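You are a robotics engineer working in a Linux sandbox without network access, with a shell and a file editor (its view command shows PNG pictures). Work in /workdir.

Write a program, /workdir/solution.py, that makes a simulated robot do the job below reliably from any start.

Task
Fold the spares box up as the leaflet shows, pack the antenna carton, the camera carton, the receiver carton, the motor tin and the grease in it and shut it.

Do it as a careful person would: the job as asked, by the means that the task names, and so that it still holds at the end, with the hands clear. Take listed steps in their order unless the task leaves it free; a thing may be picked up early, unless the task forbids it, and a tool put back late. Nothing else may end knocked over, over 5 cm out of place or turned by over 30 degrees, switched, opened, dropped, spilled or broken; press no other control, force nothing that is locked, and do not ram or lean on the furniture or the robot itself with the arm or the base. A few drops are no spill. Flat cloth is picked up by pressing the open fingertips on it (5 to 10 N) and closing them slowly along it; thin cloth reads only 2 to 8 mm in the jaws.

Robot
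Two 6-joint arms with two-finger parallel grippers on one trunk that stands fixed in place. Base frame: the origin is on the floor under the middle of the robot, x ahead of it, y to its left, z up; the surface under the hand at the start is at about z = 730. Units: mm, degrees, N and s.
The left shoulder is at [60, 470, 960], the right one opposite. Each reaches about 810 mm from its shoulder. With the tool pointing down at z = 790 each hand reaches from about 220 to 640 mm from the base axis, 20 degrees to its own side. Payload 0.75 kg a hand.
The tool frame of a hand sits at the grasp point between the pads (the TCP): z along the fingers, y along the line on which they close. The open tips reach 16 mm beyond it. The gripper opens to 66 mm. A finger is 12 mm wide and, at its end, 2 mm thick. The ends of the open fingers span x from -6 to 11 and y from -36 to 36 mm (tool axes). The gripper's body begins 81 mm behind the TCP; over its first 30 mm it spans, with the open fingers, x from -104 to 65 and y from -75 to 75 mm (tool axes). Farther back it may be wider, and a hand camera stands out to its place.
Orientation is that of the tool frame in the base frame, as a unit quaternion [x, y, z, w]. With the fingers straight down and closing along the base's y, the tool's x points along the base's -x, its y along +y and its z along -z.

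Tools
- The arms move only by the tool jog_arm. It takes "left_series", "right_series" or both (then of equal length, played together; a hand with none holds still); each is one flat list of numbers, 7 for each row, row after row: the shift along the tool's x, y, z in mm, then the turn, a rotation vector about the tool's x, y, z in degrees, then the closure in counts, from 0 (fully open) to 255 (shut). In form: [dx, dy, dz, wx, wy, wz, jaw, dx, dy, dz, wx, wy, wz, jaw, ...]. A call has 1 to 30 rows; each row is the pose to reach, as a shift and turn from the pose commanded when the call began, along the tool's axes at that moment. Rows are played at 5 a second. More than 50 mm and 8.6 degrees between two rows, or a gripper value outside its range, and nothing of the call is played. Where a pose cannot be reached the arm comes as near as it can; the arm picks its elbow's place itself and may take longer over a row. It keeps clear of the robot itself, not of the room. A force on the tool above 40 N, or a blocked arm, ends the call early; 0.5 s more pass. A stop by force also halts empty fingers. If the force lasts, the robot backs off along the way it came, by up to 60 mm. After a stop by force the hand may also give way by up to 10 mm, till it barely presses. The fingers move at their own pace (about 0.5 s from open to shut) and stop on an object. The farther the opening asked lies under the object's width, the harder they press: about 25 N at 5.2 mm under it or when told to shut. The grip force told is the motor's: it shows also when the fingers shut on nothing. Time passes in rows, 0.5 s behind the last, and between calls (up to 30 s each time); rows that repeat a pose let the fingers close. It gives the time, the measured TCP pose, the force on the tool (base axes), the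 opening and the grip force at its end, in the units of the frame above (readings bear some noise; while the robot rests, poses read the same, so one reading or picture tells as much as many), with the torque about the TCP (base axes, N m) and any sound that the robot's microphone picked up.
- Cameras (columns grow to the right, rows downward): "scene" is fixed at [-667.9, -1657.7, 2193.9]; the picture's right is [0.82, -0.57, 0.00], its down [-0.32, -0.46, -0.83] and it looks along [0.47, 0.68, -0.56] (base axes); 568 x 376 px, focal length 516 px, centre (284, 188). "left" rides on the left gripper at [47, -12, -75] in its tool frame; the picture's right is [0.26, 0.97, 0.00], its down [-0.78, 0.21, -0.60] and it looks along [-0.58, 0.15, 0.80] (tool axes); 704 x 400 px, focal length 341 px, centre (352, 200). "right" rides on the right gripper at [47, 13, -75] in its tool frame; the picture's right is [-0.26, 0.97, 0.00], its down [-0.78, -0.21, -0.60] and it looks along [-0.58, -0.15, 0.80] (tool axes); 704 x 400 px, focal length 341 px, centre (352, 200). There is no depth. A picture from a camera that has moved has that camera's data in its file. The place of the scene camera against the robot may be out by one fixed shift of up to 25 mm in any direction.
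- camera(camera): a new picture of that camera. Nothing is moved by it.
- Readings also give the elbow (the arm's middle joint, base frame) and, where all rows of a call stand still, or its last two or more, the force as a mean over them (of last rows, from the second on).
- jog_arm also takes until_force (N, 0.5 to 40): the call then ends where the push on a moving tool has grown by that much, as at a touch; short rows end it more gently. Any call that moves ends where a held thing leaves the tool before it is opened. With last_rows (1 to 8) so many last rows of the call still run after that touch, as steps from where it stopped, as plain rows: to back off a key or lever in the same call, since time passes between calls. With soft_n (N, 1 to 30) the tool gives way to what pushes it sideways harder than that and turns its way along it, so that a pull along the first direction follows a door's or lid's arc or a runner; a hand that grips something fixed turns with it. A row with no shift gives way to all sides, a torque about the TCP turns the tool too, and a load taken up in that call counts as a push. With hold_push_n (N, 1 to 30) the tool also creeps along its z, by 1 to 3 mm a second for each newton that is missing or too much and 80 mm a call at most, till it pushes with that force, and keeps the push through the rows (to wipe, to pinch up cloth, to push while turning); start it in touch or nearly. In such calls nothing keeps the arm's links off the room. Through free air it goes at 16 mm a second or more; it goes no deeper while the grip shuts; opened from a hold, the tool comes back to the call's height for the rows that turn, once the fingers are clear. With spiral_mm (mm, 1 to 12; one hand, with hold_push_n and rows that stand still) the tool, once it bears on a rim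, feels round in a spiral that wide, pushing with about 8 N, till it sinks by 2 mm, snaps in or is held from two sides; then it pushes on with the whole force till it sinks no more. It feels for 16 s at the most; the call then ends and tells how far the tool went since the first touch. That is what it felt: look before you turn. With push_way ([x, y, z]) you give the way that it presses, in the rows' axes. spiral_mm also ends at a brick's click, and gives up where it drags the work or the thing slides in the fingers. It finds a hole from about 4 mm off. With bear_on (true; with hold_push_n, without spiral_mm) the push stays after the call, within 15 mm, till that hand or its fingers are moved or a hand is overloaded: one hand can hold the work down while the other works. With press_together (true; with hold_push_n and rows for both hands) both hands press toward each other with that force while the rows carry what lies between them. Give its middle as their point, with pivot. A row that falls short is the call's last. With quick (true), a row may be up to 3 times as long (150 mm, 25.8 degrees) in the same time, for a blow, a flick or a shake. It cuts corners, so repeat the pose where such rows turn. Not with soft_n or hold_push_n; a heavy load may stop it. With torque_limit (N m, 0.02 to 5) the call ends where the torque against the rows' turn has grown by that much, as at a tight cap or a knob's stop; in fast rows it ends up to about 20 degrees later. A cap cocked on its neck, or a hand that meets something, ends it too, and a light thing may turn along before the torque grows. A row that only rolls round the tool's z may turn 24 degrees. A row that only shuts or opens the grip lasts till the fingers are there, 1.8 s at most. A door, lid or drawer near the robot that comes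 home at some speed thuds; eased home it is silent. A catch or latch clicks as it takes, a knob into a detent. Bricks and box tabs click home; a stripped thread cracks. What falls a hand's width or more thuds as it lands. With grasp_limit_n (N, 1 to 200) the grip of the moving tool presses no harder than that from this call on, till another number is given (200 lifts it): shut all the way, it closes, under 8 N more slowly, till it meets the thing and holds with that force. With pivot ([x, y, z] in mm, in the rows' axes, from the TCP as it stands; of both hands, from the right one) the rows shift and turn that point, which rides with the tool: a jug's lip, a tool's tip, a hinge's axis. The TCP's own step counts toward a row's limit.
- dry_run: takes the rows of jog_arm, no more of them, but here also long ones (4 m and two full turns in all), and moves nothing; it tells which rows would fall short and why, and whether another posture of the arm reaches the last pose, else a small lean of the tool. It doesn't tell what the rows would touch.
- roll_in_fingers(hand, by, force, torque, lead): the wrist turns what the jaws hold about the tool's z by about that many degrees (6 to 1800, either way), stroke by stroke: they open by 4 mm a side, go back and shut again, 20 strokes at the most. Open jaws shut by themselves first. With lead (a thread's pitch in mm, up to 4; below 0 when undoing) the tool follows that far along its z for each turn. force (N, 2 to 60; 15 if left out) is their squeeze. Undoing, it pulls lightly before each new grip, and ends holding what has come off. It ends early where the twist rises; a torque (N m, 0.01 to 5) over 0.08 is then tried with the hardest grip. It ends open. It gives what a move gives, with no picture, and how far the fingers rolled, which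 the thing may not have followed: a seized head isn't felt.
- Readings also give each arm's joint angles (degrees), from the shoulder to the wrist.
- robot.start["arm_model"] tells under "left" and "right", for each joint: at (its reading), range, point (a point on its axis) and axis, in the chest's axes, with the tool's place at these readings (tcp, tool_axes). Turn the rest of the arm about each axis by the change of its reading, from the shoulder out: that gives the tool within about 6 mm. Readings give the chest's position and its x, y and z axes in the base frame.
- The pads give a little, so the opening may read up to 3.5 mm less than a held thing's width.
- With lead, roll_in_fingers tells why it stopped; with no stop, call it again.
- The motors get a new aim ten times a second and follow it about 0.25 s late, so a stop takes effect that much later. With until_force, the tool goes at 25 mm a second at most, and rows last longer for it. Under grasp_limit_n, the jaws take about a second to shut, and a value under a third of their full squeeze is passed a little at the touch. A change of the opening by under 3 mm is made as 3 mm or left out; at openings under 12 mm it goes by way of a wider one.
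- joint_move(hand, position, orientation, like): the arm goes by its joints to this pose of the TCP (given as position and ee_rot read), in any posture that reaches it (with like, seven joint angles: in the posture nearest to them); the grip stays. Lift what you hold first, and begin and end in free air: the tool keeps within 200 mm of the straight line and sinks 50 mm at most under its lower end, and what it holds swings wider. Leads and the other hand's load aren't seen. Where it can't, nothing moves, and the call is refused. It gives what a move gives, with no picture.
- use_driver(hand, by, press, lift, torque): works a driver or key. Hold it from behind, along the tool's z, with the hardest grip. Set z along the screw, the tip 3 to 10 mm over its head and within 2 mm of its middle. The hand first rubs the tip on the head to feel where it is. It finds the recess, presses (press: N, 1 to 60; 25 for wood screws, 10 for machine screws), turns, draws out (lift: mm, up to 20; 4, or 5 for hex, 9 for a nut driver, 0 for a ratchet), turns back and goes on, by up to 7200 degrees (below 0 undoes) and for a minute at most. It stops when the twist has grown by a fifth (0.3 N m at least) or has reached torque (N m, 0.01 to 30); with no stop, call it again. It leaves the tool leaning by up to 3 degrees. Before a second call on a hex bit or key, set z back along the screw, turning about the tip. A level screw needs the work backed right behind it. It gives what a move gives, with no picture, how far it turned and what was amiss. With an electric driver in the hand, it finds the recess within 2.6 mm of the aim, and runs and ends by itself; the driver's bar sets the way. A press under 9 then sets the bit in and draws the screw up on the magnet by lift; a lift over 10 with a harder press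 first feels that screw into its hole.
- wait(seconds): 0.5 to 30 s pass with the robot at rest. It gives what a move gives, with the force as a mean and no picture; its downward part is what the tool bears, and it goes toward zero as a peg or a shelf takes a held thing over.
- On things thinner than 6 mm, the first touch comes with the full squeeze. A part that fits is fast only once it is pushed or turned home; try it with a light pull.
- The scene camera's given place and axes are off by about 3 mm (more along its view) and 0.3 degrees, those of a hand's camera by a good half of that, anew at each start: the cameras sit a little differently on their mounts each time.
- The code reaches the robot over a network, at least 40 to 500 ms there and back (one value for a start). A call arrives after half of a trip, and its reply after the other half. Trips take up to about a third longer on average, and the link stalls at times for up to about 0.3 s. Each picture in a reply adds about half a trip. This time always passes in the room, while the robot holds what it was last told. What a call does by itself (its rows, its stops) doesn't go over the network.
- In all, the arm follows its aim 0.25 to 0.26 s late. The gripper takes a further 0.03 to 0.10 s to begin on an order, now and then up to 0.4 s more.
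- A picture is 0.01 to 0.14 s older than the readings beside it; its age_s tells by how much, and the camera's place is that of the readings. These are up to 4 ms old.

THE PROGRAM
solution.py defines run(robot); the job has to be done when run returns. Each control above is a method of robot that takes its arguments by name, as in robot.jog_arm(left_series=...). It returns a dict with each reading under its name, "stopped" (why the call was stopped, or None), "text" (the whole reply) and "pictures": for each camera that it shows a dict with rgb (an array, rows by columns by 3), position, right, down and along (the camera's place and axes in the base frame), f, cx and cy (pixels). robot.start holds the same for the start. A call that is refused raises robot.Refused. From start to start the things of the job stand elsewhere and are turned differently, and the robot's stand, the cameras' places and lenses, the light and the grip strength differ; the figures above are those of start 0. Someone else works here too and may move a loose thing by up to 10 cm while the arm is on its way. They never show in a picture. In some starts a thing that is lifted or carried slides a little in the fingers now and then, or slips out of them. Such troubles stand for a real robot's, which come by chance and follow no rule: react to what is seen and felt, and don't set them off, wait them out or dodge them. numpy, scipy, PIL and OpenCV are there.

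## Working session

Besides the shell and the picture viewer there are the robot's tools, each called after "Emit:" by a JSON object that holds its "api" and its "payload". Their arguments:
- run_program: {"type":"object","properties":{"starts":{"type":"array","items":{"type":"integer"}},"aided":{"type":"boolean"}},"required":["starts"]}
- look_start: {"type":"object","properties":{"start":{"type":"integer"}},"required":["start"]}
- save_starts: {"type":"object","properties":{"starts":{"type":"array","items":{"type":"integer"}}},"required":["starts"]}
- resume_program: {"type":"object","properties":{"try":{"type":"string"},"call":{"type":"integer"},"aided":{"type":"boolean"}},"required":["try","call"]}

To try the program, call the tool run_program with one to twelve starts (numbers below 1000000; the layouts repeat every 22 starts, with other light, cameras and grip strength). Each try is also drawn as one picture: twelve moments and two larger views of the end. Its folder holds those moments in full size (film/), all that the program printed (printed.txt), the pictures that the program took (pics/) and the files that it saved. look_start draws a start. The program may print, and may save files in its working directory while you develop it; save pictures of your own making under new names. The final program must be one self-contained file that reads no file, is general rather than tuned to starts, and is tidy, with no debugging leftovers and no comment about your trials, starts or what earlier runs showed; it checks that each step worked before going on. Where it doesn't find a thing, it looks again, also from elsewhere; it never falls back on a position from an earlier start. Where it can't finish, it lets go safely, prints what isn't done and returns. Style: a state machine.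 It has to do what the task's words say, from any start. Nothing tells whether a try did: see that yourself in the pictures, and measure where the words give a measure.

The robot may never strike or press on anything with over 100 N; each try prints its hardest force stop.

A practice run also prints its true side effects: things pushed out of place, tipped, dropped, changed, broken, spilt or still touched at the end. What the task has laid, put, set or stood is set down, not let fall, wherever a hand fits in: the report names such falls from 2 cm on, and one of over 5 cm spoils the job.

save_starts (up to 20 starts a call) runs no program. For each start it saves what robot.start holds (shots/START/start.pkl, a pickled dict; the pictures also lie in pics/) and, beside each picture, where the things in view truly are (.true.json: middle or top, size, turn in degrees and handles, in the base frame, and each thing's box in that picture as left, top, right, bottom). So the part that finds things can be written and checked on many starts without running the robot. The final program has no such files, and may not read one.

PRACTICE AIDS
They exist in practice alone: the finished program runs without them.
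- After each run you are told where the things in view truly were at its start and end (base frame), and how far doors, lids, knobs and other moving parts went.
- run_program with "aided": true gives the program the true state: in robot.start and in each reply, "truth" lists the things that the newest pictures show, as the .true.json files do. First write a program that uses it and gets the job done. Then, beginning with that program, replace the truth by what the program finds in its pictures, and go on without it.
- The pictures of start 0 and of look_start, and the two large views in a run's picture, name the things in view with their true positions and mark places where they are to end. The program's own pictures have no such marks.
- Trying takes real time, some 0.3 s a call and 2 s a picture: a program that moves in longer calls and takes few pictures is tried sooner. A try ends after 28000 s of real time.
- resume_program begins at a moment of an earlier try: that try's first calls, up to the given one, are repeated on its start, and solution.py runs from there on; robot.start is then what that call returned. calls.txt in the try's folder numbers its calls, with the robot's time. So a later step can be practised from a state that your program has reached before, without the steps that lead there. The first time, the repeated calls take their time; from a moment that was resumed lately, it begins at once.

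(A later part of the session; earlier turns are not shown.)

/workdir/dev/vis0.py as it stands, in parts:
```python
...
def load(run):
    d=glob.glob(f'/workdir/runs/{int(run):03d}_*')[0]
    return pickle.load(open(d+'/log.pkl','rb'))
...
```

```bash
cd /workdir; for r in 024 025 026 034 035 036 037 038 039 040 044 045 046 047 048 049 050 051 052; do echo "=== $r"; cat runs/${r}_start6/solution.py | grep -v '^import\|^from\|^sys\|^$' ; done | cut -c1-260
```

```text
=== 024
def run(robot):
    b=Mover(robot,('010_start6',55))
    try:
        h='right'; G=hinge(b.box(),h,0,86)
        y,z0=lift2(b,h,G,45.5,lean=10,push=14)
        sweep2(b,h,G,45.5,174,y,z0,gapend=14,dbg=2,need=4)
        b.look('right')
    finally: b.save()
=== 025
def run(robot):
    b=Mover(robot,('024_start6',78))
    try:
        ear(b,'right',b.box(),1,top=156)
        b.play(turn=8,right=T([300,-200,880],Rz(150)@DOWN))
        ear(b,'right',b.box(),-1,top=156,dbg=6)
        b.look('right')
    finally: b.save()
=== 026
def away(b,h):
    b.play(**{h:UPZ(b.pose(h),30)}); b.play(turn=8,**{h:rest(h)})
def run(robot):
    b=Mover(robot,('025_start6',96))
    try:
        away(b,'right'); unhold(b,'left'); away(b,'left')
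        hold(b,'right',b.box(),0,-35,N=14,lean=25)
        h='left'; G=hinge(b.box(),h,0,86)
        y,z0=lift2(b,h,G,45.5,lean=10,push=14)
        sweep2(b,h,G,45.5,174,y,z0,gapend=14,need=4)
        ear(b,h,b.box(),1)
        b.play(turn=8,left=T([300,200,880],Rz(-150)@DOWN))
        ear(b,h,b.box(),-1)
        away(b,h); unhold(b,'right'); away(b,'right')
        for h in ('left','right'):
            o=OTHER[h]
            hold(b,o,b.box(),170,-18,N=18,lean=34)
            G=hinge(b.box(),h,174,80.5)
            y,z0=lift2(b,h,G,36.5,lean=10,push=17)
            sweep2(b,h,G,36.5,172,y,z0,gapend=14)
            away(b,h); unhold(b,o); away(b,o)
        turnbox(b,'left',T([335,-30,730],Rz(90)))
        away(b,'left')
        F=b.box()@T(R=Rz(-90))
        hold(b,'left',F,0,-30,N=18,lean=34)
        h='right'; G=hinge(b.box()@T(R=Rz(-90)),h,0,61.5)
        y,z0=lift2(b,h,G,95.5,top=40,lean=10,push=9,need=3)
        sweep2(b,h,G,95.5,88,y,z0,r2=74,need=2.5)
        crease_inner(b,h,G,top=90)
        roll3(b,h,G,dbg=1,fw=82)
    finally: b.save()
=== 034
def run(robot):
    b=Mover(robot,('033_start6',255))
    try:
        B=b.box()
        away(b,'right'); unhold(b,'left')
        for tgt,pos in (([-54,46,3],[40,30,95]),([-54,-46,3],[30,-30,110])):
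            M=lookat('left',ap(B,pos),ap(B,tgt),np.array([0,0,1.]))
            print(fmt(M[:3,3]),fmt(M[:3,2],2),ik('left',M))
            M=lookat('left',ap(B,pos),ap(B,tgt),np.array([-1,0,0.]))
            print(fmt(M[:3,3]),fmt(M[:3,2],2),ik('left',M))
        for v,yaw,z in ((46,-60,60),(-20,-75,60)):
            M=tip(ap(B,[0,v,z]),Rz(yaw)@Ry(-35)@DOWN)
            b.play(left=W(M,66),turn=8); b.look('left')
    finally: b.save()
=== 035
def run(robot):
    b=Mover(robot,('033_start6',250))
    try:
        h='right'; G=hinge(b.box()@T(R=Rz(-90)),h,0,61.5); f=Finger(b,h,G)
        def B(y,z,lean,gap,fy=0,fz=0,x=0):
            return W(place(G,h,[x,y,z],Rx(lean)@DOWN,(3,gap/2+1,16)),gap,vec(G,h,[0,fy,fz]))
        def go(tag,*ws,**kw):
            r=f.play(list(ws),0,tag,step=5,**kw); print('     ',fmt(f.at()),r['right_grasp_force'],[b.things['spares box '+n]['now'] for n in ('front wall','wall top','inner wall')], r['text'][-100:] if 'click' in r['text'] else '')
        for y in (7,9.5,12):
            go('over',B(y,60,0,0),B(y,60,0,0),B(y,53,0,0))
            go('press',B(y,50,0,0,0,-8),B(y,50,0,0,0,-8))
            go('press',B(y,50,0,0,0,-20),B(y,50,0,0,0,-20))
            go('off',B(y,50,0,0),B(y,60,0,0))
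    finally: b.save()
=== 036
def run(robot):
    b=Mover(robot,('033_start6',250))
    try:
        B=b.box()
        def st(): print('   ',[b.things['spares box '+n]['now'] for n in ('front wall','wall top','inner wall')],b.things['spares box']['centre'],b.things['spares box']['tilt'])
        b.play(right=W(tip(ap(B,[-75,-46,75]),DOWN),66))
        b.play(right=tip(ap(B,[-62,-46,55]),Rz(-90)@Ry(-12)@DOWN),turn=8); b.look('right'); st()
        for N in (12,8,4,0):
            b.play(left=[W(None,None,[0,0,-N])]*2,tag=f'N{N}'); st()
        M=b.arm['left']['M']
        for z in (2,4,8):
            b.play(left=[W(UPZ(M,z))]*2,tag=f'z{z}'); st()
    finally: b.save()
=== 037
def run(robot):
    b=Mover(robot,('033_start6',249))
    try:
        h='right'; G=hinge(b.box()@T(R=Rz(-90)),h,0,61.5); f=Finger(b,h,G)
        def B(y,z,lean,gap,fy=0,fz=0,x=0):
            return W(place(G,h,[x,y,z],Rx(lean)@DOWN,(3,gap/2+1,16)),gap,vec(G,h,[0,fy,fz]))
        def go(tag,*ws,**kw):
            r=f.play(list(ws),0,tag,step=5,**kw); print('     ',fmt(f.at()),r['right_grasp_force'],[b.things['spares box '+n]['now'] for n in ('front wall','wall top','inner wall')], r['text'][-100:] if 'click' in r['text'] else '')
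        for N in (18,12,8):
            go(f'lim{N}',*[B(5,6,1,0)]*4,opts=dict(grasp_limit_n=N))
        go('open',B(16,8,2,24),B(16,8,2,24),B(16,14,2,24),opts=dict(grasp_limit_n=200))
        go('touch',B(10,14,2,24,-3,0),B(10,14,2,24,-3,0))
        go('push',B(9,14,2,24,-10,0),B(9,14,2,24,-10,0))
        go('push',B(9,14,2,24,-16,0),B(9,14,2,24,-16,0))
        go('push',B(9,14,2,24,-16,-8),B(9,14,2,24,-16,-8))
        go('push',B(9,14,2,24,-16,-14),B(9,14,2,24,-16,-14))
        go('off',B(9,12,2,24),B(16,12,2,24),B(16,60,2,24))
    finally: b.save()
=== 038
def run(robot):
    b=Mover(robot,('037_start6',259))
    try:
        h='right'; G=hinge(b.box()@T(R=Rz(-90)),h,0,61.5); f=Finger(b,h,G)
        def B(y,z,lean,gap,fy=0,fz=0,x=0):
            return W(place(G,h,[x,y,z],Rx(lean)@DOWN,(3,gap/2+1,16)),gap,vec(G,h,[0,fy,fz]))
        def go(tag,*ws,**kw):
            r=f.play(list(ws),0,tag,step=5,**kw); print('     ',fmt(f.at()),r['right_grasp_force'],[b.things['spares box '+n]['now'] for n in ('front wall','wall top','inner wall')], r['text'][-100:] if 'click' in r['text'] else '')
        y=7
        go('over',B(y,60,0,0),B(y,60,0,0),B(y,53,0,0))
        for N in (4,8,13,20):
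            go('press',B(y,49,0,0,0,-N),B(y,49,0,0,0,-N))
        go('off',B(y,50,0,0),B(y,70,0,0))
        unhold(b,'left'); b.wait(3)
        go('x',B(y,90,0,0))
    finally: b.save()
=== 039
def run(robot):
    b=Mover(robot,('038_start6',268))
    try:
        away(b,'right')
        carry(b,'left',T([290,0,730]))
        F=b.box()
        hold(b,'left',F,170,-18,N=18,lean=34)
        G=hinge(F,'right',174,80.5)
        y,z0=lift2(b,'right',G,36.5,lean=14,push=15,need=6)
        if b.things['spares box right lid wing']['now']<10: y,z0=lift2(b,'right',G,36.5,lean=14,push=15,need=6)
        sweep2(b,'right',G,36.5,172,y,z0,gapend=14,need=5)
        away(b,'right'); unhold(b,'left'); away(b,'left')
        carry(b,'right',T([335,-110,730],Rz(90)),'right')
        F=b.box()@T(R=Rz(-90))
        hold(b,'right',F,35,188,N=18,lean=34)
        G=hinge(F,'left',-30,220)
        y,z0=lift2(b,'left',G,37,lean=14,push=16,need=7)
    finally: b.save()
=== 040
def run(robot):
    b=Mover(robot,('039_start6',308))
    try:
        away(b,'left'); unhold(b,'right'); away(b,'right')
        carry(b,'right',T([335,-110,730],Rz(90)),'right')
        F=b.box()@T(R=Rz(-90))
        hold(b,'right',F,0,180,N=16,lean=34)
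        G=hinge(F,'left',0,220)
        sweep3(b,'left',G,37,172,need=7,dbg=4)
        away(b,'left'); unhold(b,'right'); away(b,'right')
        carry(b,'right',T([335,-20,730],Rz(90)),'right')
        b.look('scene')
    finally: b.save()
=== 044
def run(robot):
    b=Mover(robot,('041_start6',343))
    try:
        F=b.box()@T(R=Rz(-90))
        hem_pinch(b,'right',F)
        F=b.box()@T(R=Rz(-90))
        h='left'; G=hinge(F,h,0,62); f=Finger(b,h,G)
        b.reach(turn=8,**{h:[f.w(-200,60,48),f.w(-190,3,48)]})
        f.play([f.w(-175,0,48,0,-1),f.w(-160,0,48,2,-1),f.w(-160,0,48,5,0)],0,'touch',step=6)
        fork(b,h,G,[[0,0,114,48,0,-5,66],[10,0,113,52,2,-4,66],[30,0,112,60,2,-2,66]],dbg=3)
        f.play([f.w(-150,75,60),f.w(-175,60,60),f.w(-175,8,52),f.w(-130,4,52)],0,'drop',step=12)
        fork(b,h,G,[[3,0,85,52,0,0,66],[20,0,87,64,2,0,66],[55,0,91,68,2,0,66],[88,0,95,62,2,0,66],[92,10,97,60,3,0,66]],dbg=2)
        fork(b,h,G,[[85,0,95,62,0,0,66],[30,0,95,66,0,0,66],[25,0,135,60,0,0,66]],tag='back')
    finally: b.save()
=== 045
def run(robot):
    b=Mover(robot,('041_start6',343))
    try:
        F=b.box()@T(R=Rz(-90))
        hold(b,'right',F,0,-18,N=16,lean=30)
        B=b.box()
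        squeeze_ear(b,'left',B,1,dbg=2)
        squeeze_ear(b,'left',B,-1)
        F=b.box()@T(R=Rz(-90))
        h='left'; G=hinge(F,h,0,62)
        b.play(turn=8,left=rest('left'))
        pull_back(b,h,G,fl0=62,fl1=55,top=50,dbg=3)
    finally: b.save()
=== 046
def run(robot):
    b=Mover(robot,('045_start6',354))
    try:
        b.play(turn=8,left=rest('left'))
        unhold(b,'right'); away(b,'right')
        F=b.box()@T(R=Rz(-90))
        hold(b,'left',F,30,0,N=16,lean=30)
        B=b.box()
        def P(x,y,zz=24,gap=66): return W(B@tip([58+x,-(86-y),zz],Rz(180)@DOWN,(3,-gap/2,16)),gap)
        h='right'
        b.reach(turn=8,**{h:[P(32,22,80),P(32,22,50)]})
        Finger(b,h,B).play([P(28,22),P(8,22),P(-24,22),P(-28,20,gap=40),P(-28,10,gap=16),P(-28,4.5,gap=0),P(-28,4.5,gap=0),P(-28,4.5,gap=0)],0,'squeeze',step=12)
        b.play(step=12,tag='off',**{h:[P(-28,20,gap=30),P(-28,20,gap=30),P(-28,20,85,gap=30)]})
        away(b,'right'); unhold(b,'left'); away(b,'left')
        F=b.box()@T(R=Rz(-90))
        hold(b,'right',F,0,-8,N=16,lean=26)
        F=b.box()@T(R=Rz(-90))
        h='left'; G=hinge(F,h,0,62)
        pull_back(b,h,G,fl0=62,fl1=55,top=50,dbg=3)
    finally: b.save()
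=== 047
def run(robot):
    b=Mover(robot,('045_start6',354))
    try:
        B=b.box()
        b.play(left=UPZ(b.pose('left'),30)@T([0,0,0]))
        b.play(left=T([30,60,0])@b.pose('left'))
        squeeze_ear(b,'left',B,-1,lean=16)
        F=b.box()@T(R=Rz(-90))
        h='left'; G=hinge(F,h,0,62)
        b.play(turn=8,left=rest('left'))
        pull_back(b,h,G,fl0=62,fl1=55,top=50,dbg=3)
    finally: b.save()
=== 048
def run(robot):
    b=Mover(robot,('047_start6',359))
    try:
        b.play(turn=8,left=rest('left'))
        unhold(b,'right'); away(b,'right')
        for i,it in enumerate(LAYOUT):
            pack(b,*it)
            if i==1: away(b,'left')
        b.play(right=UPZ(b.pose('right'),30)); b.look('right')
    finally: b.save()
=== 049
def run(robot):
    b=Mover(robot,('048_start6',418))
    try:
        away(b,'right')
        F=b.box()@T(R=Rz(-90))
        stop(b,'right',F,z=36,lean=40)
        F=b.box()@T(R=Rz(-90))
        h='left'; G=hinge(F,h,0,62)
        pull_back(b,h,G,fl0=62,fl1=55,top=56,dbg=3)
        f=Finger(b,h,G)
        def P(bw,lid,lean,ft=0,back=0):
            p=lidpt(bw,lid,114,1.5+back)-16*dirn(max(bw+lid,113-lean))
            return f.w(*p,lean,*(ft*dirn(bw+lid+90)),0)
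        b.reach(left=[f.w(-200,120,40,gap=0),P(14,0,52,0,10)])
        K=np.array([[20,2,52,0],[45,10,50,1],[70,15,42,1.5],[86,25,35,2],[88,45,35,2],[89,56,35,2]])
        f.play([P(*(K[i]+(K[i+1]-K[i])*t/3)) for i in range(len(K)-1) for t in (1,2,3)],3,'sweep',step=10)
    finally: b.save()
=== 050
def run(robot):
    b=Mover(robot,('049_start6',432))
    try:
        F=b.box()@T(R=Rz(-90))
        h='left'; G=hinge(F,h,0,62); f=Finger(b,h,G)
        def P(bw,lid,lean,ft=0,r=98,gap=0,back=0,fy=0):
            p=lidpt(bw,lid,r+16,2+back)-16*dirn(max(bw+lid,113-lean))
            Fv=ft*dirn(bw+lid+90)+[fy,0]
            return W(place(G,h,[0,*p],Rx(lean)@DOWN,(3,gap/2+1,16)),gap,vec(G,h,[0,*Fv]))
        def seq(K,sub=3):
            K=np.array(K,float); return [K[i]+(K[i+1]-K[i])*t/sub for i in range(len(K)-1) for t in range(1,sub+1)]
        b.reach(left=[f.w(-200,120,40,gap=0),P(14,0,52,back=10)])
        f.play([P(*k) for k in seq([[20,2,52,0,98,0],[45,10,52,1,98,0],[70,12,52,1.5,98,0],[84,14,52,2,80,30],[86,22,54,3,52,64],[90,45,53,4,52,64]])],3,'sweep',step=10)
        def C(lid,ft=5,fy=4):
            a=lidpt(90,lid,52,2); c=np.array([-2.5,32]); d=a-c
            lean=np.degrees(np.arctan2(d[1],d[0])); gap=np.linalg.norm(d)-2
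            return W(place(G,h,[0,*a],Rx(lean)@DOWN,(3,gap/2+1,16)),gap,vec(G,h,[0,*(ft*dirn(lid+180)+[fy,0])]))
        f.play([C(l) for l in (50,55,60,64)],2,'clamp',step=10)
        G2=hinge(F,'right',0,0); g=Finger(b,'right',G2)
        def K(lid,fl,ft,off=2,rho=22):
            p=lidpt(90,lid,112.7,0)+rho*dirn(90+lid+fl)-off*dirn(180+lid+fl); Fv=ft*dirn(180+lid+fl)
            return g.w(62-p[0],p[1],45,-Fv[0],Fv[1],0)
        b.play(step=10,tag='to flap',right=[g.w(-80,36,42,gap=0),g.w(-92,75,45,gap=0),K(64,62,0,10)],left=C(64,5,1))
        b.play(step=6,tag='push flap',right=[K(64,62,0),K(64,85,3),K(64,110,6)],left=[C(64,5,1),C(64,5,4),C(64,5,8)])
        b.play(step=6,tag='tuck',right=[K(70,108,6),K(77,102,6)],left=[C(70,5,8),C(77,6,8)])
        b.play(step=6,tag='release',right=[K(77,90,0),K(77,90,0,20)],left=[C(77,7,4),C(77,7,3)])
        b.look('scene')
        b.play(step=6,tag='down',left=[C(84,9,3),C(90,12,3)])
        b.play(step=6,tag='down',left=[C(90,17,3)],hold=2)
        b.look('scene')
    finally: b.save()
=== 051
def run(robot):
    b=Mover(robot,('050_start6',450))
    try:
        print([e['r'].get('heard') for e in b.log[-8:]])
        M=b.pose('left'); b.arm['left']['M']=M
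        b.play(step=6,tag='off',left=[W(M),T([0,12,12])@M,T([0,60,70])@M])
        b.play(turn=8,left=rest('left'),right=rest('right'))
        b.look('scene')
        for i in range(3):
            r=b.wait(10); print(b.changes(r))
        b.look('left','right','scene')
    finally: b.save()
=== 052
def run(robot):
    b=Mover(robot,('050_start6',447))
    try:
        M=b.pose('left'); b.arm['left']['M']=M
        b.play(step=6,tag='off',left=[W(M),T([0,12,12])@M,T([0,60,70])@M])
        b.look('scene')
        for i in range(2):
            r=b.wait(10); print(b.changes(r))
    finally: b.save()
```

```bash
cd /workdir; for r in 053_start0 030_start6 031_start6 032_start6 033_start6 041_start6; do echo "=== $r"; cat runs/${r}/solution.py | grep -v '^import\|^from\|^sys\|^$' ; done | cut -c1-260; grep -l drag runs/*/solution.py | head; python -c "
import pickle
L=pickle.load(open('runs/053_start0/log.pkl','rb'))
e=[e for e in L if e['kind']=='cam'][1]
print({k:v for k,v in e['r'].items() if k not in('truth',)}); print(e['pics']); print(e['last']['left_position'],e['last']['left_ee_rot'],e['last']['left_joint angles']); print(e['r']['truth'][:3])"
```

```text
=== 053_start0
def view(h,pos,pitch):
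    c,s=cs(pitch); pos=np.array(pos,float)
    return lookat(h,pos,pos+[s,0,-c],[1,0,0.3] if pitch>10 else [1,0,0])
def run(robot):
    b=Mover(robot); b.report=lambda *a: None
    model=vis.Model(); rng=np.random.default_rng(int(abs(robot.start['left_position'][0])*10))
    try:
        for pitch in (15,30,45):
            b.play(turn=8,step=40,hold=1,left=view('left',[300,230,1130],pitch),right=view('right',[300,-130,1130],pitch))
            b.cam('left'); b.cam('right')
        B=b.box()
        for h in HANDS:
            o=OTHER[h]; b.play(turn=8,step=40,**{o:T([330,SIDE[o]*400,1000],DOWN)})
            p0=robot.start['pictures'][h]; pic=vis.Picture(p0,meas(robot.start,h)); n=0
            while n<9:
                p=np.array([rng.uniform(260,500),SIDE[h]*rng.uniform(-60,200),rng.uniform(800,880)])
                M=T(p,Rx(-SIDE[h]*rng.uniform(0,45))@Rz(0 if n<4 else rng.uniform(-170,170))@DOWN)
                q=ik(h,M,b.q(h))
                if margin(q)<6 or q[2]<28 or abs(q[3])>90: continue
                from clear import handpts
                hp=ap(M,handpts(h,66))
                if hp[:,2].min()<765 or ((hp[:,0]<190)&(hp[:,2]<870)).any(): continue
                idx,x,nn,_=vis.outline(pic,model,inv(M@pic.mount)@B,{})
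                if len(idx)<70 or np.linalg.eigvalsh(nn.T@nn)[0]<15 or np.linalg.eigvalsh(np.cov(x.T))[0]<55**2: continue
                b.home(h,UPZ(M,50)); b.play(hold=1,free=True,**{h:W(M,66)}); b.cam(h); b.play(**{h:UPZ(M,50)}); n+=1
    finally: b.save()
=== 030_start6
def run(robot):
    b=Mover(robot,('028_start6',212))
    try:
        h='right'; G=hinge(b.box()@T(R=Rz(-90)),h,0,61.5)
        crease_top(b,h,G,dbg=4)
        roll4(b,h,G,[[30,42,0,26,15,0,0,54],[82,55,3,26,15,3,0,54],[84,75,10,26,15,2,-5,54],[86,80,25,26,12,1,-8,52],[88,82,45,27,10,0,-8,46],[89,85,65,28,6,0,-6,34],[90,88,82,30,3,0,-2,14]],dbg=1)
    finally: b.save()
=== 031_start6
def run(robot):
    b=Mover(robot,('030_start6',233))
    try:
        h='right'; G=hinge(b.box()@T(R=Rz(-90)),h,0,61.5); f=Finger(b,h,G)
        def B(y,z,lean,gap,fy=0,fz=0):
            return W(place(G,h,[0,y,z],Rx(lean)@DOWN,(3,gap/2+1,16)),gap,vec(G,h,[0,fy,fz]))
        for t in b.things.values():
            if 'wall' in t['name']: print({k:v for k,v in t.items() if k!='box'})
        def go(tag,*ws,**kw):
            r=f.play(list(ws),0,tag,step=5,**kw); print('     ',fmt(f.at()),r['right_grasp_force'],[b.things['spares box '+n]['now'] for n in ('front wall','wall top','inner wall')])
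        go('loosen',B(22,17,2,22),B(22,17,2,22))
        go('down',B(24,9,2,26),B(24,9,2,26))
        go('squeeze',*[B(5.5,9,2,0)]*4)
        go('up',B(5.5,9,2,0,0,6),B(5.5,9,2,0,0,6))
        go('pull',B(5.5,9,2,0,-6,6),B(5.5,9,2,0,-6,6))
        go('pull',B(5.5,9,2,0,-12,0),B(5.5,9,2,0,-12,0))
        go('lean',B(5.5,9,10,0,-6,0),B(5.5,9,10,0,-6,0))
        go('lean',B(5.5,9,-6,0,-6,0),B(5.5,9,-6,0,-6,0))
        go('lean',B(5.5,9,2,0,0,0),B(5.5,9,2,0,0,0))
    finally: b.save()
=== 032_start6
def run(robot):
    b=Mover(robot,('031_start6',240))
    try:
        h='right'; G=hinge(b.box()@T(R=Rz(-90)),h,0,61.5); f=Finger(b,h,G)
        def B(y,z,lean,gap,fy=0,fz=0):
            return W(place(G,h,[0,y,z],Rx(lean)@DOWN,(3,gap/2+1,16)),gap,vec(G,h,[0,fy,fz]))
        def go(tag,*ws,**kw):
            r=f.play(list(ws),0,tag,step=5,**kw); print('     ',fmt(f.at()),r['right_grasp_force'],[b.things['spares box '+n]['now'] for n in ('front wall','wall top','inner wall')], r['text'][-100:] if 'click' in r['text'] else '')
        go('down',B(5.5,9,6,0,-3,-5),B(5.5,9,6,0,-3,-5))
        go('down',B(5.5,9,3,0,0,-10),B(5.5,9,3,0,0,-10))
        go('down',B(5.5,9,3,0,0,-15),B(5.5,9,3,0,0,-15))
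        go('down',B(5.5,9,3,0,3,-20),B(5.5,9,3,0,3,-20))
        go('down',B(5.5,9,3,0,0,0),B(5.5,9,3,0,0,0))
        go('open',B(14,12,2,22),B(14,12,2,22))
    finally: b.save()
=== 033_start6
def run(robot):
    b=Mover(robot,('032_start6',246))
    try:
        h='right'; G=hinge(b.box()@T(R=Rz(-90)),h,0,61.5); f=Finger(b,h,G)
        def B(y,z,lean,gap,fy=0,fz=0,x=0):
            return W(place(G,h,[x,y,z],Rx(lean)@DOWN,(3,gap/2+1,16)),gap,vec(G,h,[0,fy,fz]))
        def go(tag,*ws,**kw):
            r=f.play(list(ws),0,tag,step=5,**kw); print('     ',fmt(f.at()),r['right_grasp_force'],[b.things['spares box '+n]['now'] for n in ('front wall','wall top','inner wall')], r['text'][-100:] if 'click' in r['text'] else '')
        go('down',B(16,6,1,24),B(16,6,1,24))
        go('squeeze',*[B(5,6,1,0)]*4)
        go('pull',*[B(5,6,1,0,-5,0)]*2)
        go('open',B(16,8,2,24),B(16,8,2,24),B(16,60,2,24))
        go('over',B(5,60,0,0),B(5,60,0,0),B(5,52,0,0))
        go('press',B(5,49,0,0,0,-6),B(5,49,0,0,0,-6))
        go('press',B(5,49,0,0,0,-12),B(5,49,0,0,0,-12))
        go('press',B(5,49,0,0,0,-18),B(5,49,0,0,0,-18))
        go('off',B(5,49,0,0),B(5,90,0,0))
    finally: b.save()
=== 041_start6
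def run(robot):
    b=Mover(robot,('040_start6',332))
    try:
        away(b,'left'); unhold(b,'right'); away(b,'right')
        carry(b,'right',T([335,-20,730],Rz(90)),'right')
        F=b.box()@T(R=Rz(-90))
        stop(b,'right',F)
        h='left'; G=hinge(F,h,0,62); f=Finger(b,h,G)
        def A(a,r,lean,ft,fr=0):
            c,s_=cs(a); return f.w(-r*c-2*s_,1.5+r*s_-2*c,lean,ft*s_+fr*c,ft*c-fr*s_,0)
        b.reach(**{h:[f.w(-200,60,33,gap=0),f.w(-195,2,33,gap=0)]})
        f.play([f.w(-165,2,33,gap=0),f.w(-160,2,33,3,0,gap=0)],0,'touch',step=6)
        f.play([A(a,np.interp(a,[0,10,50,90],[159,156,140,90]),np.interp(a,[40,90],[33,42]),2,3*(a<20)) for a in np.arange(3,91,4.35)],3,'raise',step=10)
        def Lw(a,r,lean,ft,fr=0):
            c,s_=cs(a); return f.w(r*s_-2*c,47+r*c+2*s_,lean,ft*c-fr*s_,-ft*s_-fr*c,0)
        f.play([Lw(a,np.interp(a,[0,60,90],[43,55,65]),np.interp(a,[0,60],[42,30]),6) for a in np.arange(5,91,5.)],2,'lid',step=10)
        b.look('scene')
    finally: b.save()
runs/010_start6/solution.py
{'stopped': None, 'text': 'taken', 'taken': ''}
{'right': {'position': array([ 299.6, -128.4, 1126.2]), 'right': array([-0.0015,  0.9999, -0.0131]), 'down': array([0.9627, 0.005 , 0.2706]), 'along': array([ 0.2706, -0.0123, -0.9626]), 'f': 340.6, 'cx': 352.0, 'cy': 200.0, 'age_s': 0.044, 'file': '/workdir/runs/053_start0/im_003_right.png'}}
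[317.9, 230.5, 1047.5] [0.127, 0.976, -0.027, -0.177] [35.9, 9.1, 0.0, 83.3, 12.7, 104.1, 22.3]
[{'name': 'spares box', 'centre': [375.0, 87.0, 731.0], 'size': [173.0, 123.0, 3.0], 'yaw': -68.0, 'tilt': 0, 'foot_top_z': [730.0, 733.0]}, {'name': 'antenna carton', 'centre': [629.0, -168.0, 740.0], 'size': [92.0, 24.0, 20.0], 'yaw': -55.0, 'tilt': 0, 'foot_top_z': [730.0, 750.0]}, {'name': 'spares box inside', 'top': [377.0, 87.0, 733.0], 'size': [146.0, 86.0], 'yaw': -68.0}]
```

```bash
cd /workdir; for r in 031 032 033 037 038; do echo "=== $r"; tail -n 32 runs/${r}_start6/printed.txt | cut -c1-170; done | grep -v '^#[0-9]*  |' | head -120
```

```text
=== 031
{'name': 'spares box back wall', 'centre': [342.0, 53.0, 731.0], 'moves': 'turns', 'axis': [1.0, -0.01, 0.0], 'pivot': [342.0, 31.0, 731.0], 'now': 0.2, 'shut_open': [90.
{'name': 'spares box front wall', 'centre': [341.0, -93.0, 754.0], 'moves': 'turns', 'axis': [-1.0, 0.01, 0.0], 'pivot': [341.0, -93.0, 731.0], 'now': 88.5, 'shut_open': 
{'name': 'spares box wall top', 'centre': [341.0, -90.0, 777.0], 'moves': 'turns', 'axis': [-1.0, 0.01, 0.0], 'pivot': [341.0, -94.0, 776.0], 'now': 86.2, 'shut_open': [9
{'name': 'spares box inner wall', 'centre': [341.0, -80.0, 756.0], 'handles': [[341.0, -76.0, 743.0]], 'moves': 'turns', 'axis': [-1.0, 0.01, 0.0], 'pivot': [341.0, -87.0
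#234 loosen |R e=[3.5 -4.1 2.8] F=[-9 -18 10] g=22 box=[342 -31 731]@90
      [3.5 -5.5 19.1] 2.2 [88.4, 85.8, 77.2]
#235 down |R e=[7.9 -2.3 7.3] F=[-8 -18 16] g=27 box=[342 -30 731]@90 IW=72
      [8.3 -5.5 15.2] 0.6 [88.3, 87.1, 71.5]
#236 squeeze |R e=[8.2 2.9 7.3] F=[6 6 3] g=15 box=[343 -30 731]@90 IW=88 WT=79
      [8.6 -0.0 15.8] 23.8 [88.6, 79.0, 88.5]
#237 up |R e=[8.1 2.9 7.4] F=[6 5 -4] g=15
      [8.5 0.1 15.9] 24.0 [88.6, 78.6, 89.1]
#238 pull |R e=[7.6 2.1 7.5] F=[6 12 -3] g=15 box=[343 -31 731]@89 IW=92 WT=77
      [8.0 -0.4 16.1] 21.8 [88.7, 77.1, 91.6]
#239 pull |R e=[7.1 0.8 7.4] F=[2 13 6] g=14 box=[342 -31 731]@89 IW=94 WT=76
      [7.4 -1.5 16.0] 20.3 [88.8, 75.7, 94.0]
#240 lean |R e=[7.2 -0.2 7.5] F=[3 8 6] g=11 box=[342 -32 731]@89 IW=108 FW=90 WT=70
      [7.6 -1.0 15.3] 27.9 [89.7, 69.7, 108.4]
#241 lean |R e=[16.9 -1.9 10.6] F=[-9 -16 13] g=10 box=[350 -32 734]@91 tilt=2 IW=110 BW=2 RS=90
      [16.6 -1.3 19.9] 23.7 [89.9, 70.5, 109.7]
#242 lean |R e=[14.0 -2.2 5.8] F=[10 6 3] g=9 box=[348 -33 731]@90 WT=71 BW=0
      [14.3 -1.9 14.6] 21.7 [89.9, 70.9, 109.2]
=== 032
#241 down |R e=[7.2 0.2 6.7] F=[-3 -5 19] g=10 RS=90
      [7.6 -0.0 15.0] 25.0 [89.8, 69.8, 108.4] 
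#242 down |R e=[7.4 0.1 6.5] F=[-4 -7 25] g=10
      [7.6 0.1 15.1] 24.0 [89.8, 69.7, 108.5] 
#243 down |R e=[7.4 0.1 6.5] F=[-3 -8 31] g=10
      [7.6 0.1 15.1] 23.1 [89.8, 69.7, 108.7] 
#244 down |R e=[7.3 0.3 5.2] F=[-2 -8 32] g=10
      [7.5 0.2 13.8] 23.4 [89.8, 69.6, 108.8] 
#245 down |R e=[7.2 -0.0 4.9] F=[-2 -7 12] g=9 WT=71
      [7.4 0.3 13.6] 21.4 [89.9, 71.0, 109.2] 
#246 open |R e=[0.9 2.3 -0.1] F=[1 3 -3] g=22 WT=70
      [1.0 -6.6 11.1] 0.0 [89.7, 69.7, 108.4] 
=== 033
#247 down |R e=[0.1 0.8 -1.2] F=[-5 -7 2] g=25
      [0.1 -8.7 4.4] 0.0 [89.7, 69.7, 108.4] 
#248 squeeze |R e=[0.0 0.1 -1.3] F=[-5 -8 4] g=8 IW=110
      [0.1 -0.2 4.6] 30.0 [90.0, 70.4, 109.8] 
#249 pull |R e=[0.0 0.0 -1.3] F=[-3 -1 2] g=8
      [0.0 -0.3 4.6] 30.0 [90.0, 70.5, 109.6] 
#250 open |R e=[0.9 -0.4 -1.9] F=[0 2 -5] g=24 IW=108
      [0.9 -9.6 57.2] 0.1 [89.7, 69.7, 108.4] 
#251 over |R e=[-0.3 -0.1 -1.1] F=[1 1 2] g=0
      [-0.3 4.0 50.9] 21.8 [89.7, 69.7, 108.4] 
#252 press |R e=[-0.7 -0.1 -0.1] F=[-0 -1 15] g=0
      [-0.7 4.0 48.9] 21.4 [89.7, 69.8, 108.2] 
#253 press |R e=[-0.7 -0.1 -0.2] F=[0 -2 23] g=0
      [-0.7 4.0 48.8] 21.5 [89.7, 69.9, 108.2] 
#254 press |R e=[-0.6 -0.2 -0.3] F=[-2 -3 30] g=0
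      [-0.6 3.9 48.7] 22.0 [89.7, 70.0, 108.1] 
#255 off |R e=[-0.3 0.4 -3.4] F=[1 0 -4] g=0
      [-0.4 4.4 86.6] 21.1 [89.7, 69.8, 108.1] 
=== 037
#250 lim18 |R e=[0.1 0.2 -1.2] F=[-1 -4 7] g=9 WT=71
      [0.1 -0.3 4.8] 18.6 [89.9, 70.9, 109.2] 
#251 lim12 |R e=[0.1 0.2 -1.2] F=[-1 -2 7] g=9
      [0.1 -0.3 4.8] 12.5 [89.9, 71.0, 109.1] 
#252 lim8 |R e=[0.2 0.2 -1.2] F=[-0 -2 6] g=9
      [0.2 -0.4 4.8] 9.4 [89.9, 71.3, 108.8] 
#253 open |R e=[-2.1 -1.1 -3.6] F=[4 6 -5] g=24 IW=105 WT=74
      [-2.1 -10.1 9.5] 0.0 [89.6, 73.7, 105.0] 
#254 touch |R e=[-2.1 -0.5 -5.1] F=[5 12 -7] g=24 WT=76
      [-2.1 -15.8 8.0] 2.2 [89.7, 75.6, 104.7] 
#255 push |R e=[-2.3 -0.8 -5.0] F=[4 16 -6] g=26
      [-2.3 -17.7 8.1] 5.1 [89.7, 75.6, 104.7] 
#256 push |R e=[-2.9 -2.7 -4.6] F=[4 20 -3] g=26 box=[341 -34 731]@89
      [-2.8 -19.9 8.6] 6.9 [89.7, 75.8, 104.5] 
#257 push |R e=[-3.1 -3.7 -4.9] F=[-1 16 4] g=26 box=[340 -35 731]@89 IW=104
      [-2.9 -21.2 8.3] 7.3 [89.7, 76.5, 103.9] 
#258 push |R e=[-3.1 -4.0 -5.2] F=[1 17 9] g=27 IW=102 WT=79
      [-2.9 -21.5 8.0] 8.1 [89.6, 78.6, 101.8] 
#259 off |R e=[-1.2 0.8 -2.8] F=[1 1 -5] g=24 WT=80 IW=99
      [-1.3 -8.2 56.3] 0.0 [89.5, 79.7, 99.2] 
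=== 038
#260 over |R e=[-0.2 0.0 -2.0] F=[1 0 3] g=0
      [-0.2 6.0 51.0] 23.4 [89.5, 79.7, 99.2] 
#261 press |R e=[-1.0 -0.7 -0.8] F=[-3 -3 12] g=0 !!heard: click, click WT=82 IW=98
      [-1.0 5.3 48.2] 23.2 [89.8, 81.5, 97.5] 003], [0.0, 1.0, 0.0], [-0.0003, 0.0, 1.0]]
heard: click, click
stops so far: 1, the hardest at 40 N
#262 press |R e=[-1.0 -0.6 -1.0] F=[-2 -4 17] g=0 WT=84 IW=96
      [-1.0 5.4 48.0] 23.6 [89.7, 83.6, 95.5] 
#263 press |R e=[-1.0 0.1 -1.6] F=[2 2 22] g=0 WT=88 IW=92
      [-1.0 6.2 47.4] 23.8 [90.6, 87.5, 91.5] 
#264 press |R e=[-1.0 0.1 -1.9] F=[2 1 29] g=0 WT=90 IW=89
      [-1.0 6.2 47.1] 23.5 [90.4, 90.0, 89.0] 
#265 off |R e=[-0.0 0.5 -1.8] F=[0 2 -4] g=0
      [-0.1 6.5 68.2] 23.1 [89.3, 90.8, 88.3] 
#268 x |R e=[-0.1 0.0 -2.9] F=[1 1 -6] g=0 box=[341 -36 731]@89
      [-0.2 5.9 87.1] 23.2 [89.3, 90.8, 88.3] 
```

```bash
cd /workdir; cat runs/010_start6/solution.py | cut -c1-220; grep -v '^#[0-9]* t=' runs/010_start6/printed.txt | cut -c1-170 | tail -22; cat runs/050_start6/printed.txt | cut -c1-200 | grep -v '^      at'
```

```text
import sys; sys.path.insert(0,'/workdir/dev')
from ops import *
def run(robot):
    b=Mover(robot)
    try:
        for h in HANDS: b.home(h,rest(h))
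        move_item(b,'left','receiver carton',(500,380))
        move_item(b,'left','camera carton',(490,300))
        b.play(left=rest('left'))
        move_item(b,'right','motor tin',(440,-330))
        move_item(b,'right','grease',(510,-330))
        B=b.box()
        hold(b,'left',B,0,-45,N=6)
        M=b.arm['left']['M']
        b.play(left=W(T([10,-60,0])@M,None,[0,-3,-6]),step=6,tag='drag')
        unhold(b,'left'); b.look('scene')
        B=b.box(); hold(b,'left',B,0,-45); B=b.box()
        fold(b,'right',B,0,86,45.5,150,dbg=True,look=True)
        b.look('right')
    finally: b.save()
#21 put |R e=[1.2 -1.3 -0.3] F=[1 0 -5] g=66
#26 grip |R e=[-0.9 0.2 -0.2] F=[-4 -4 0] g=35
#28 put |R e=[1.3 -1.9 0.3] F=[0 -0 -5] g=66
#32 hold |L e=[2.2 -1.4 0.2] F=[-4 5 14] g=0
#33 drag |L e=[2.7 0.4 -0.0] F=[-4 9 12] g=0 box=[334 3 731]@2
#35 cam scene
#39 hold |L e=[1.5 -0.7 0.2] F=[-1 4 20] g=0
#43 table |R e=[-0.6 -1.1 4.2] F=[-11 -14 19] g=66
   table z 0.3
#44 edge |R e=[0.0 -0.1 0.2] F=[-5 -12 3] g=66
   edge at -0.2
#45 cam right
#46 a19.0 |R e=[-6.4 9.2 2.1] F=[0 0 -5] g=66
#47 a40.0 |R e=[-5.0 6.2 0.3] F=[-1 -1 -5] g=66
#48 a61.0 |R e=[-1.4 3.4 1.8] F=[-4 -6 1] g=66
#49 a82.0 |R e=[-2.9 3.9 1.9] F=[-4 -6 1] g=66
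#50 a103.0 |R e=[-3.8 3.8 1.5] F=[-4 -6 2] g=66
#51 a124.0 |R e=[-4.1 2.8 -0.9] F=[-4 -6 2] g=66 box=[334 2 731]@2
#52 a145.0 |R e=[-3.3 1.1 -1.7] F=[-4 -5 2] g=66
#53 a150 |R e=[-2.4 0.6 -2.1] F=[-4 -6 3] g=66
#54 back |R e=[0.0 -0.1 -0.6] F=[0 -0 -5] g=66
#55 cam right
#436 sweep 0 |L e=[1.8 0.6 1.6] F=[0 1 -4] g=0 box=[333 -31 733]@86 tilt=2 LID=10
#437 sweep 3 |L e=[-0.1 -0.3 0.2] F=[-5 4 2] g=0 box=[333 -29 737]@86 tilt=5
#438 sweep 6 |L e=[-0.8 -1.6 0.4] F=[-5 6 2] g=30 box=[332 -32 731]@87 BW=89
#439 sweep 9 |L e=[-1.6 -0.7 0.3] F=[1 1 3] g=64 box=[332 -32 732]@87 LID=16 BW=91
#440 sweep 12 |L e=[1.2 1.7 -3.6] F=[-4 8 4] g=64 box=[332 -32 732]@86 LID=46
#441 clamp 0 |L e=[-1.5 -1.0 -4.6] F=[3 4 -4] g=62 box=[332 -34 731]@87 LID=57
#442 clamp 2 |L e=[-2.3 -0.9 -3.4] F=[2 5 -0] g=60 LID=66
#443 to flap |R e=[-0.6 -0.3 0.1] F=[1 -0 -5] g=0 |L e=[-5.8 -3.6 -2.5] F=[-2 3 -0] g=60 box=[328 -37 731]@87
#444 push flap |R e=[3.3 -1.6 0.1] F=[-3 -10 3] g=0 |L e=[-5.4 -4.2 -1.9] F=[2 7 -1] g=60 box=[329 -41 731]@88 FLAP=133 LID=71 BW=84 LBE=90 RBE=90
#445 tuck |R e=[-0.3 -0.6 -0.3] F=[2 -5 2] g=0 |L e=[-7.9 -5.9 -0.5] F=[-3 10 7] g=59 box=[328 -41 731]@88 FLAP=126 LID=81 BW=86
#446 release |R e=[-1.3 -0.6 -0.8] F=[5 5 -6] g=0 |L e=[-10.4 -5.3 -4.9] F=[0 1 4] g=57 box=[326 -40 731]@87 FLAP=91 LID=86
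#447 cam scene
#448 down |L e=[-12.1 -4.7 -3.5] F=[-6 11 18] g=54 box=[326 -39 731]@87 BW=91 LID=93 FLAP=88 LBE=92 RBE=92
#449 down |L e=[-12.0 -4.6 -3.6] F=[-6 9 24] g=54
#450 cam scene
```

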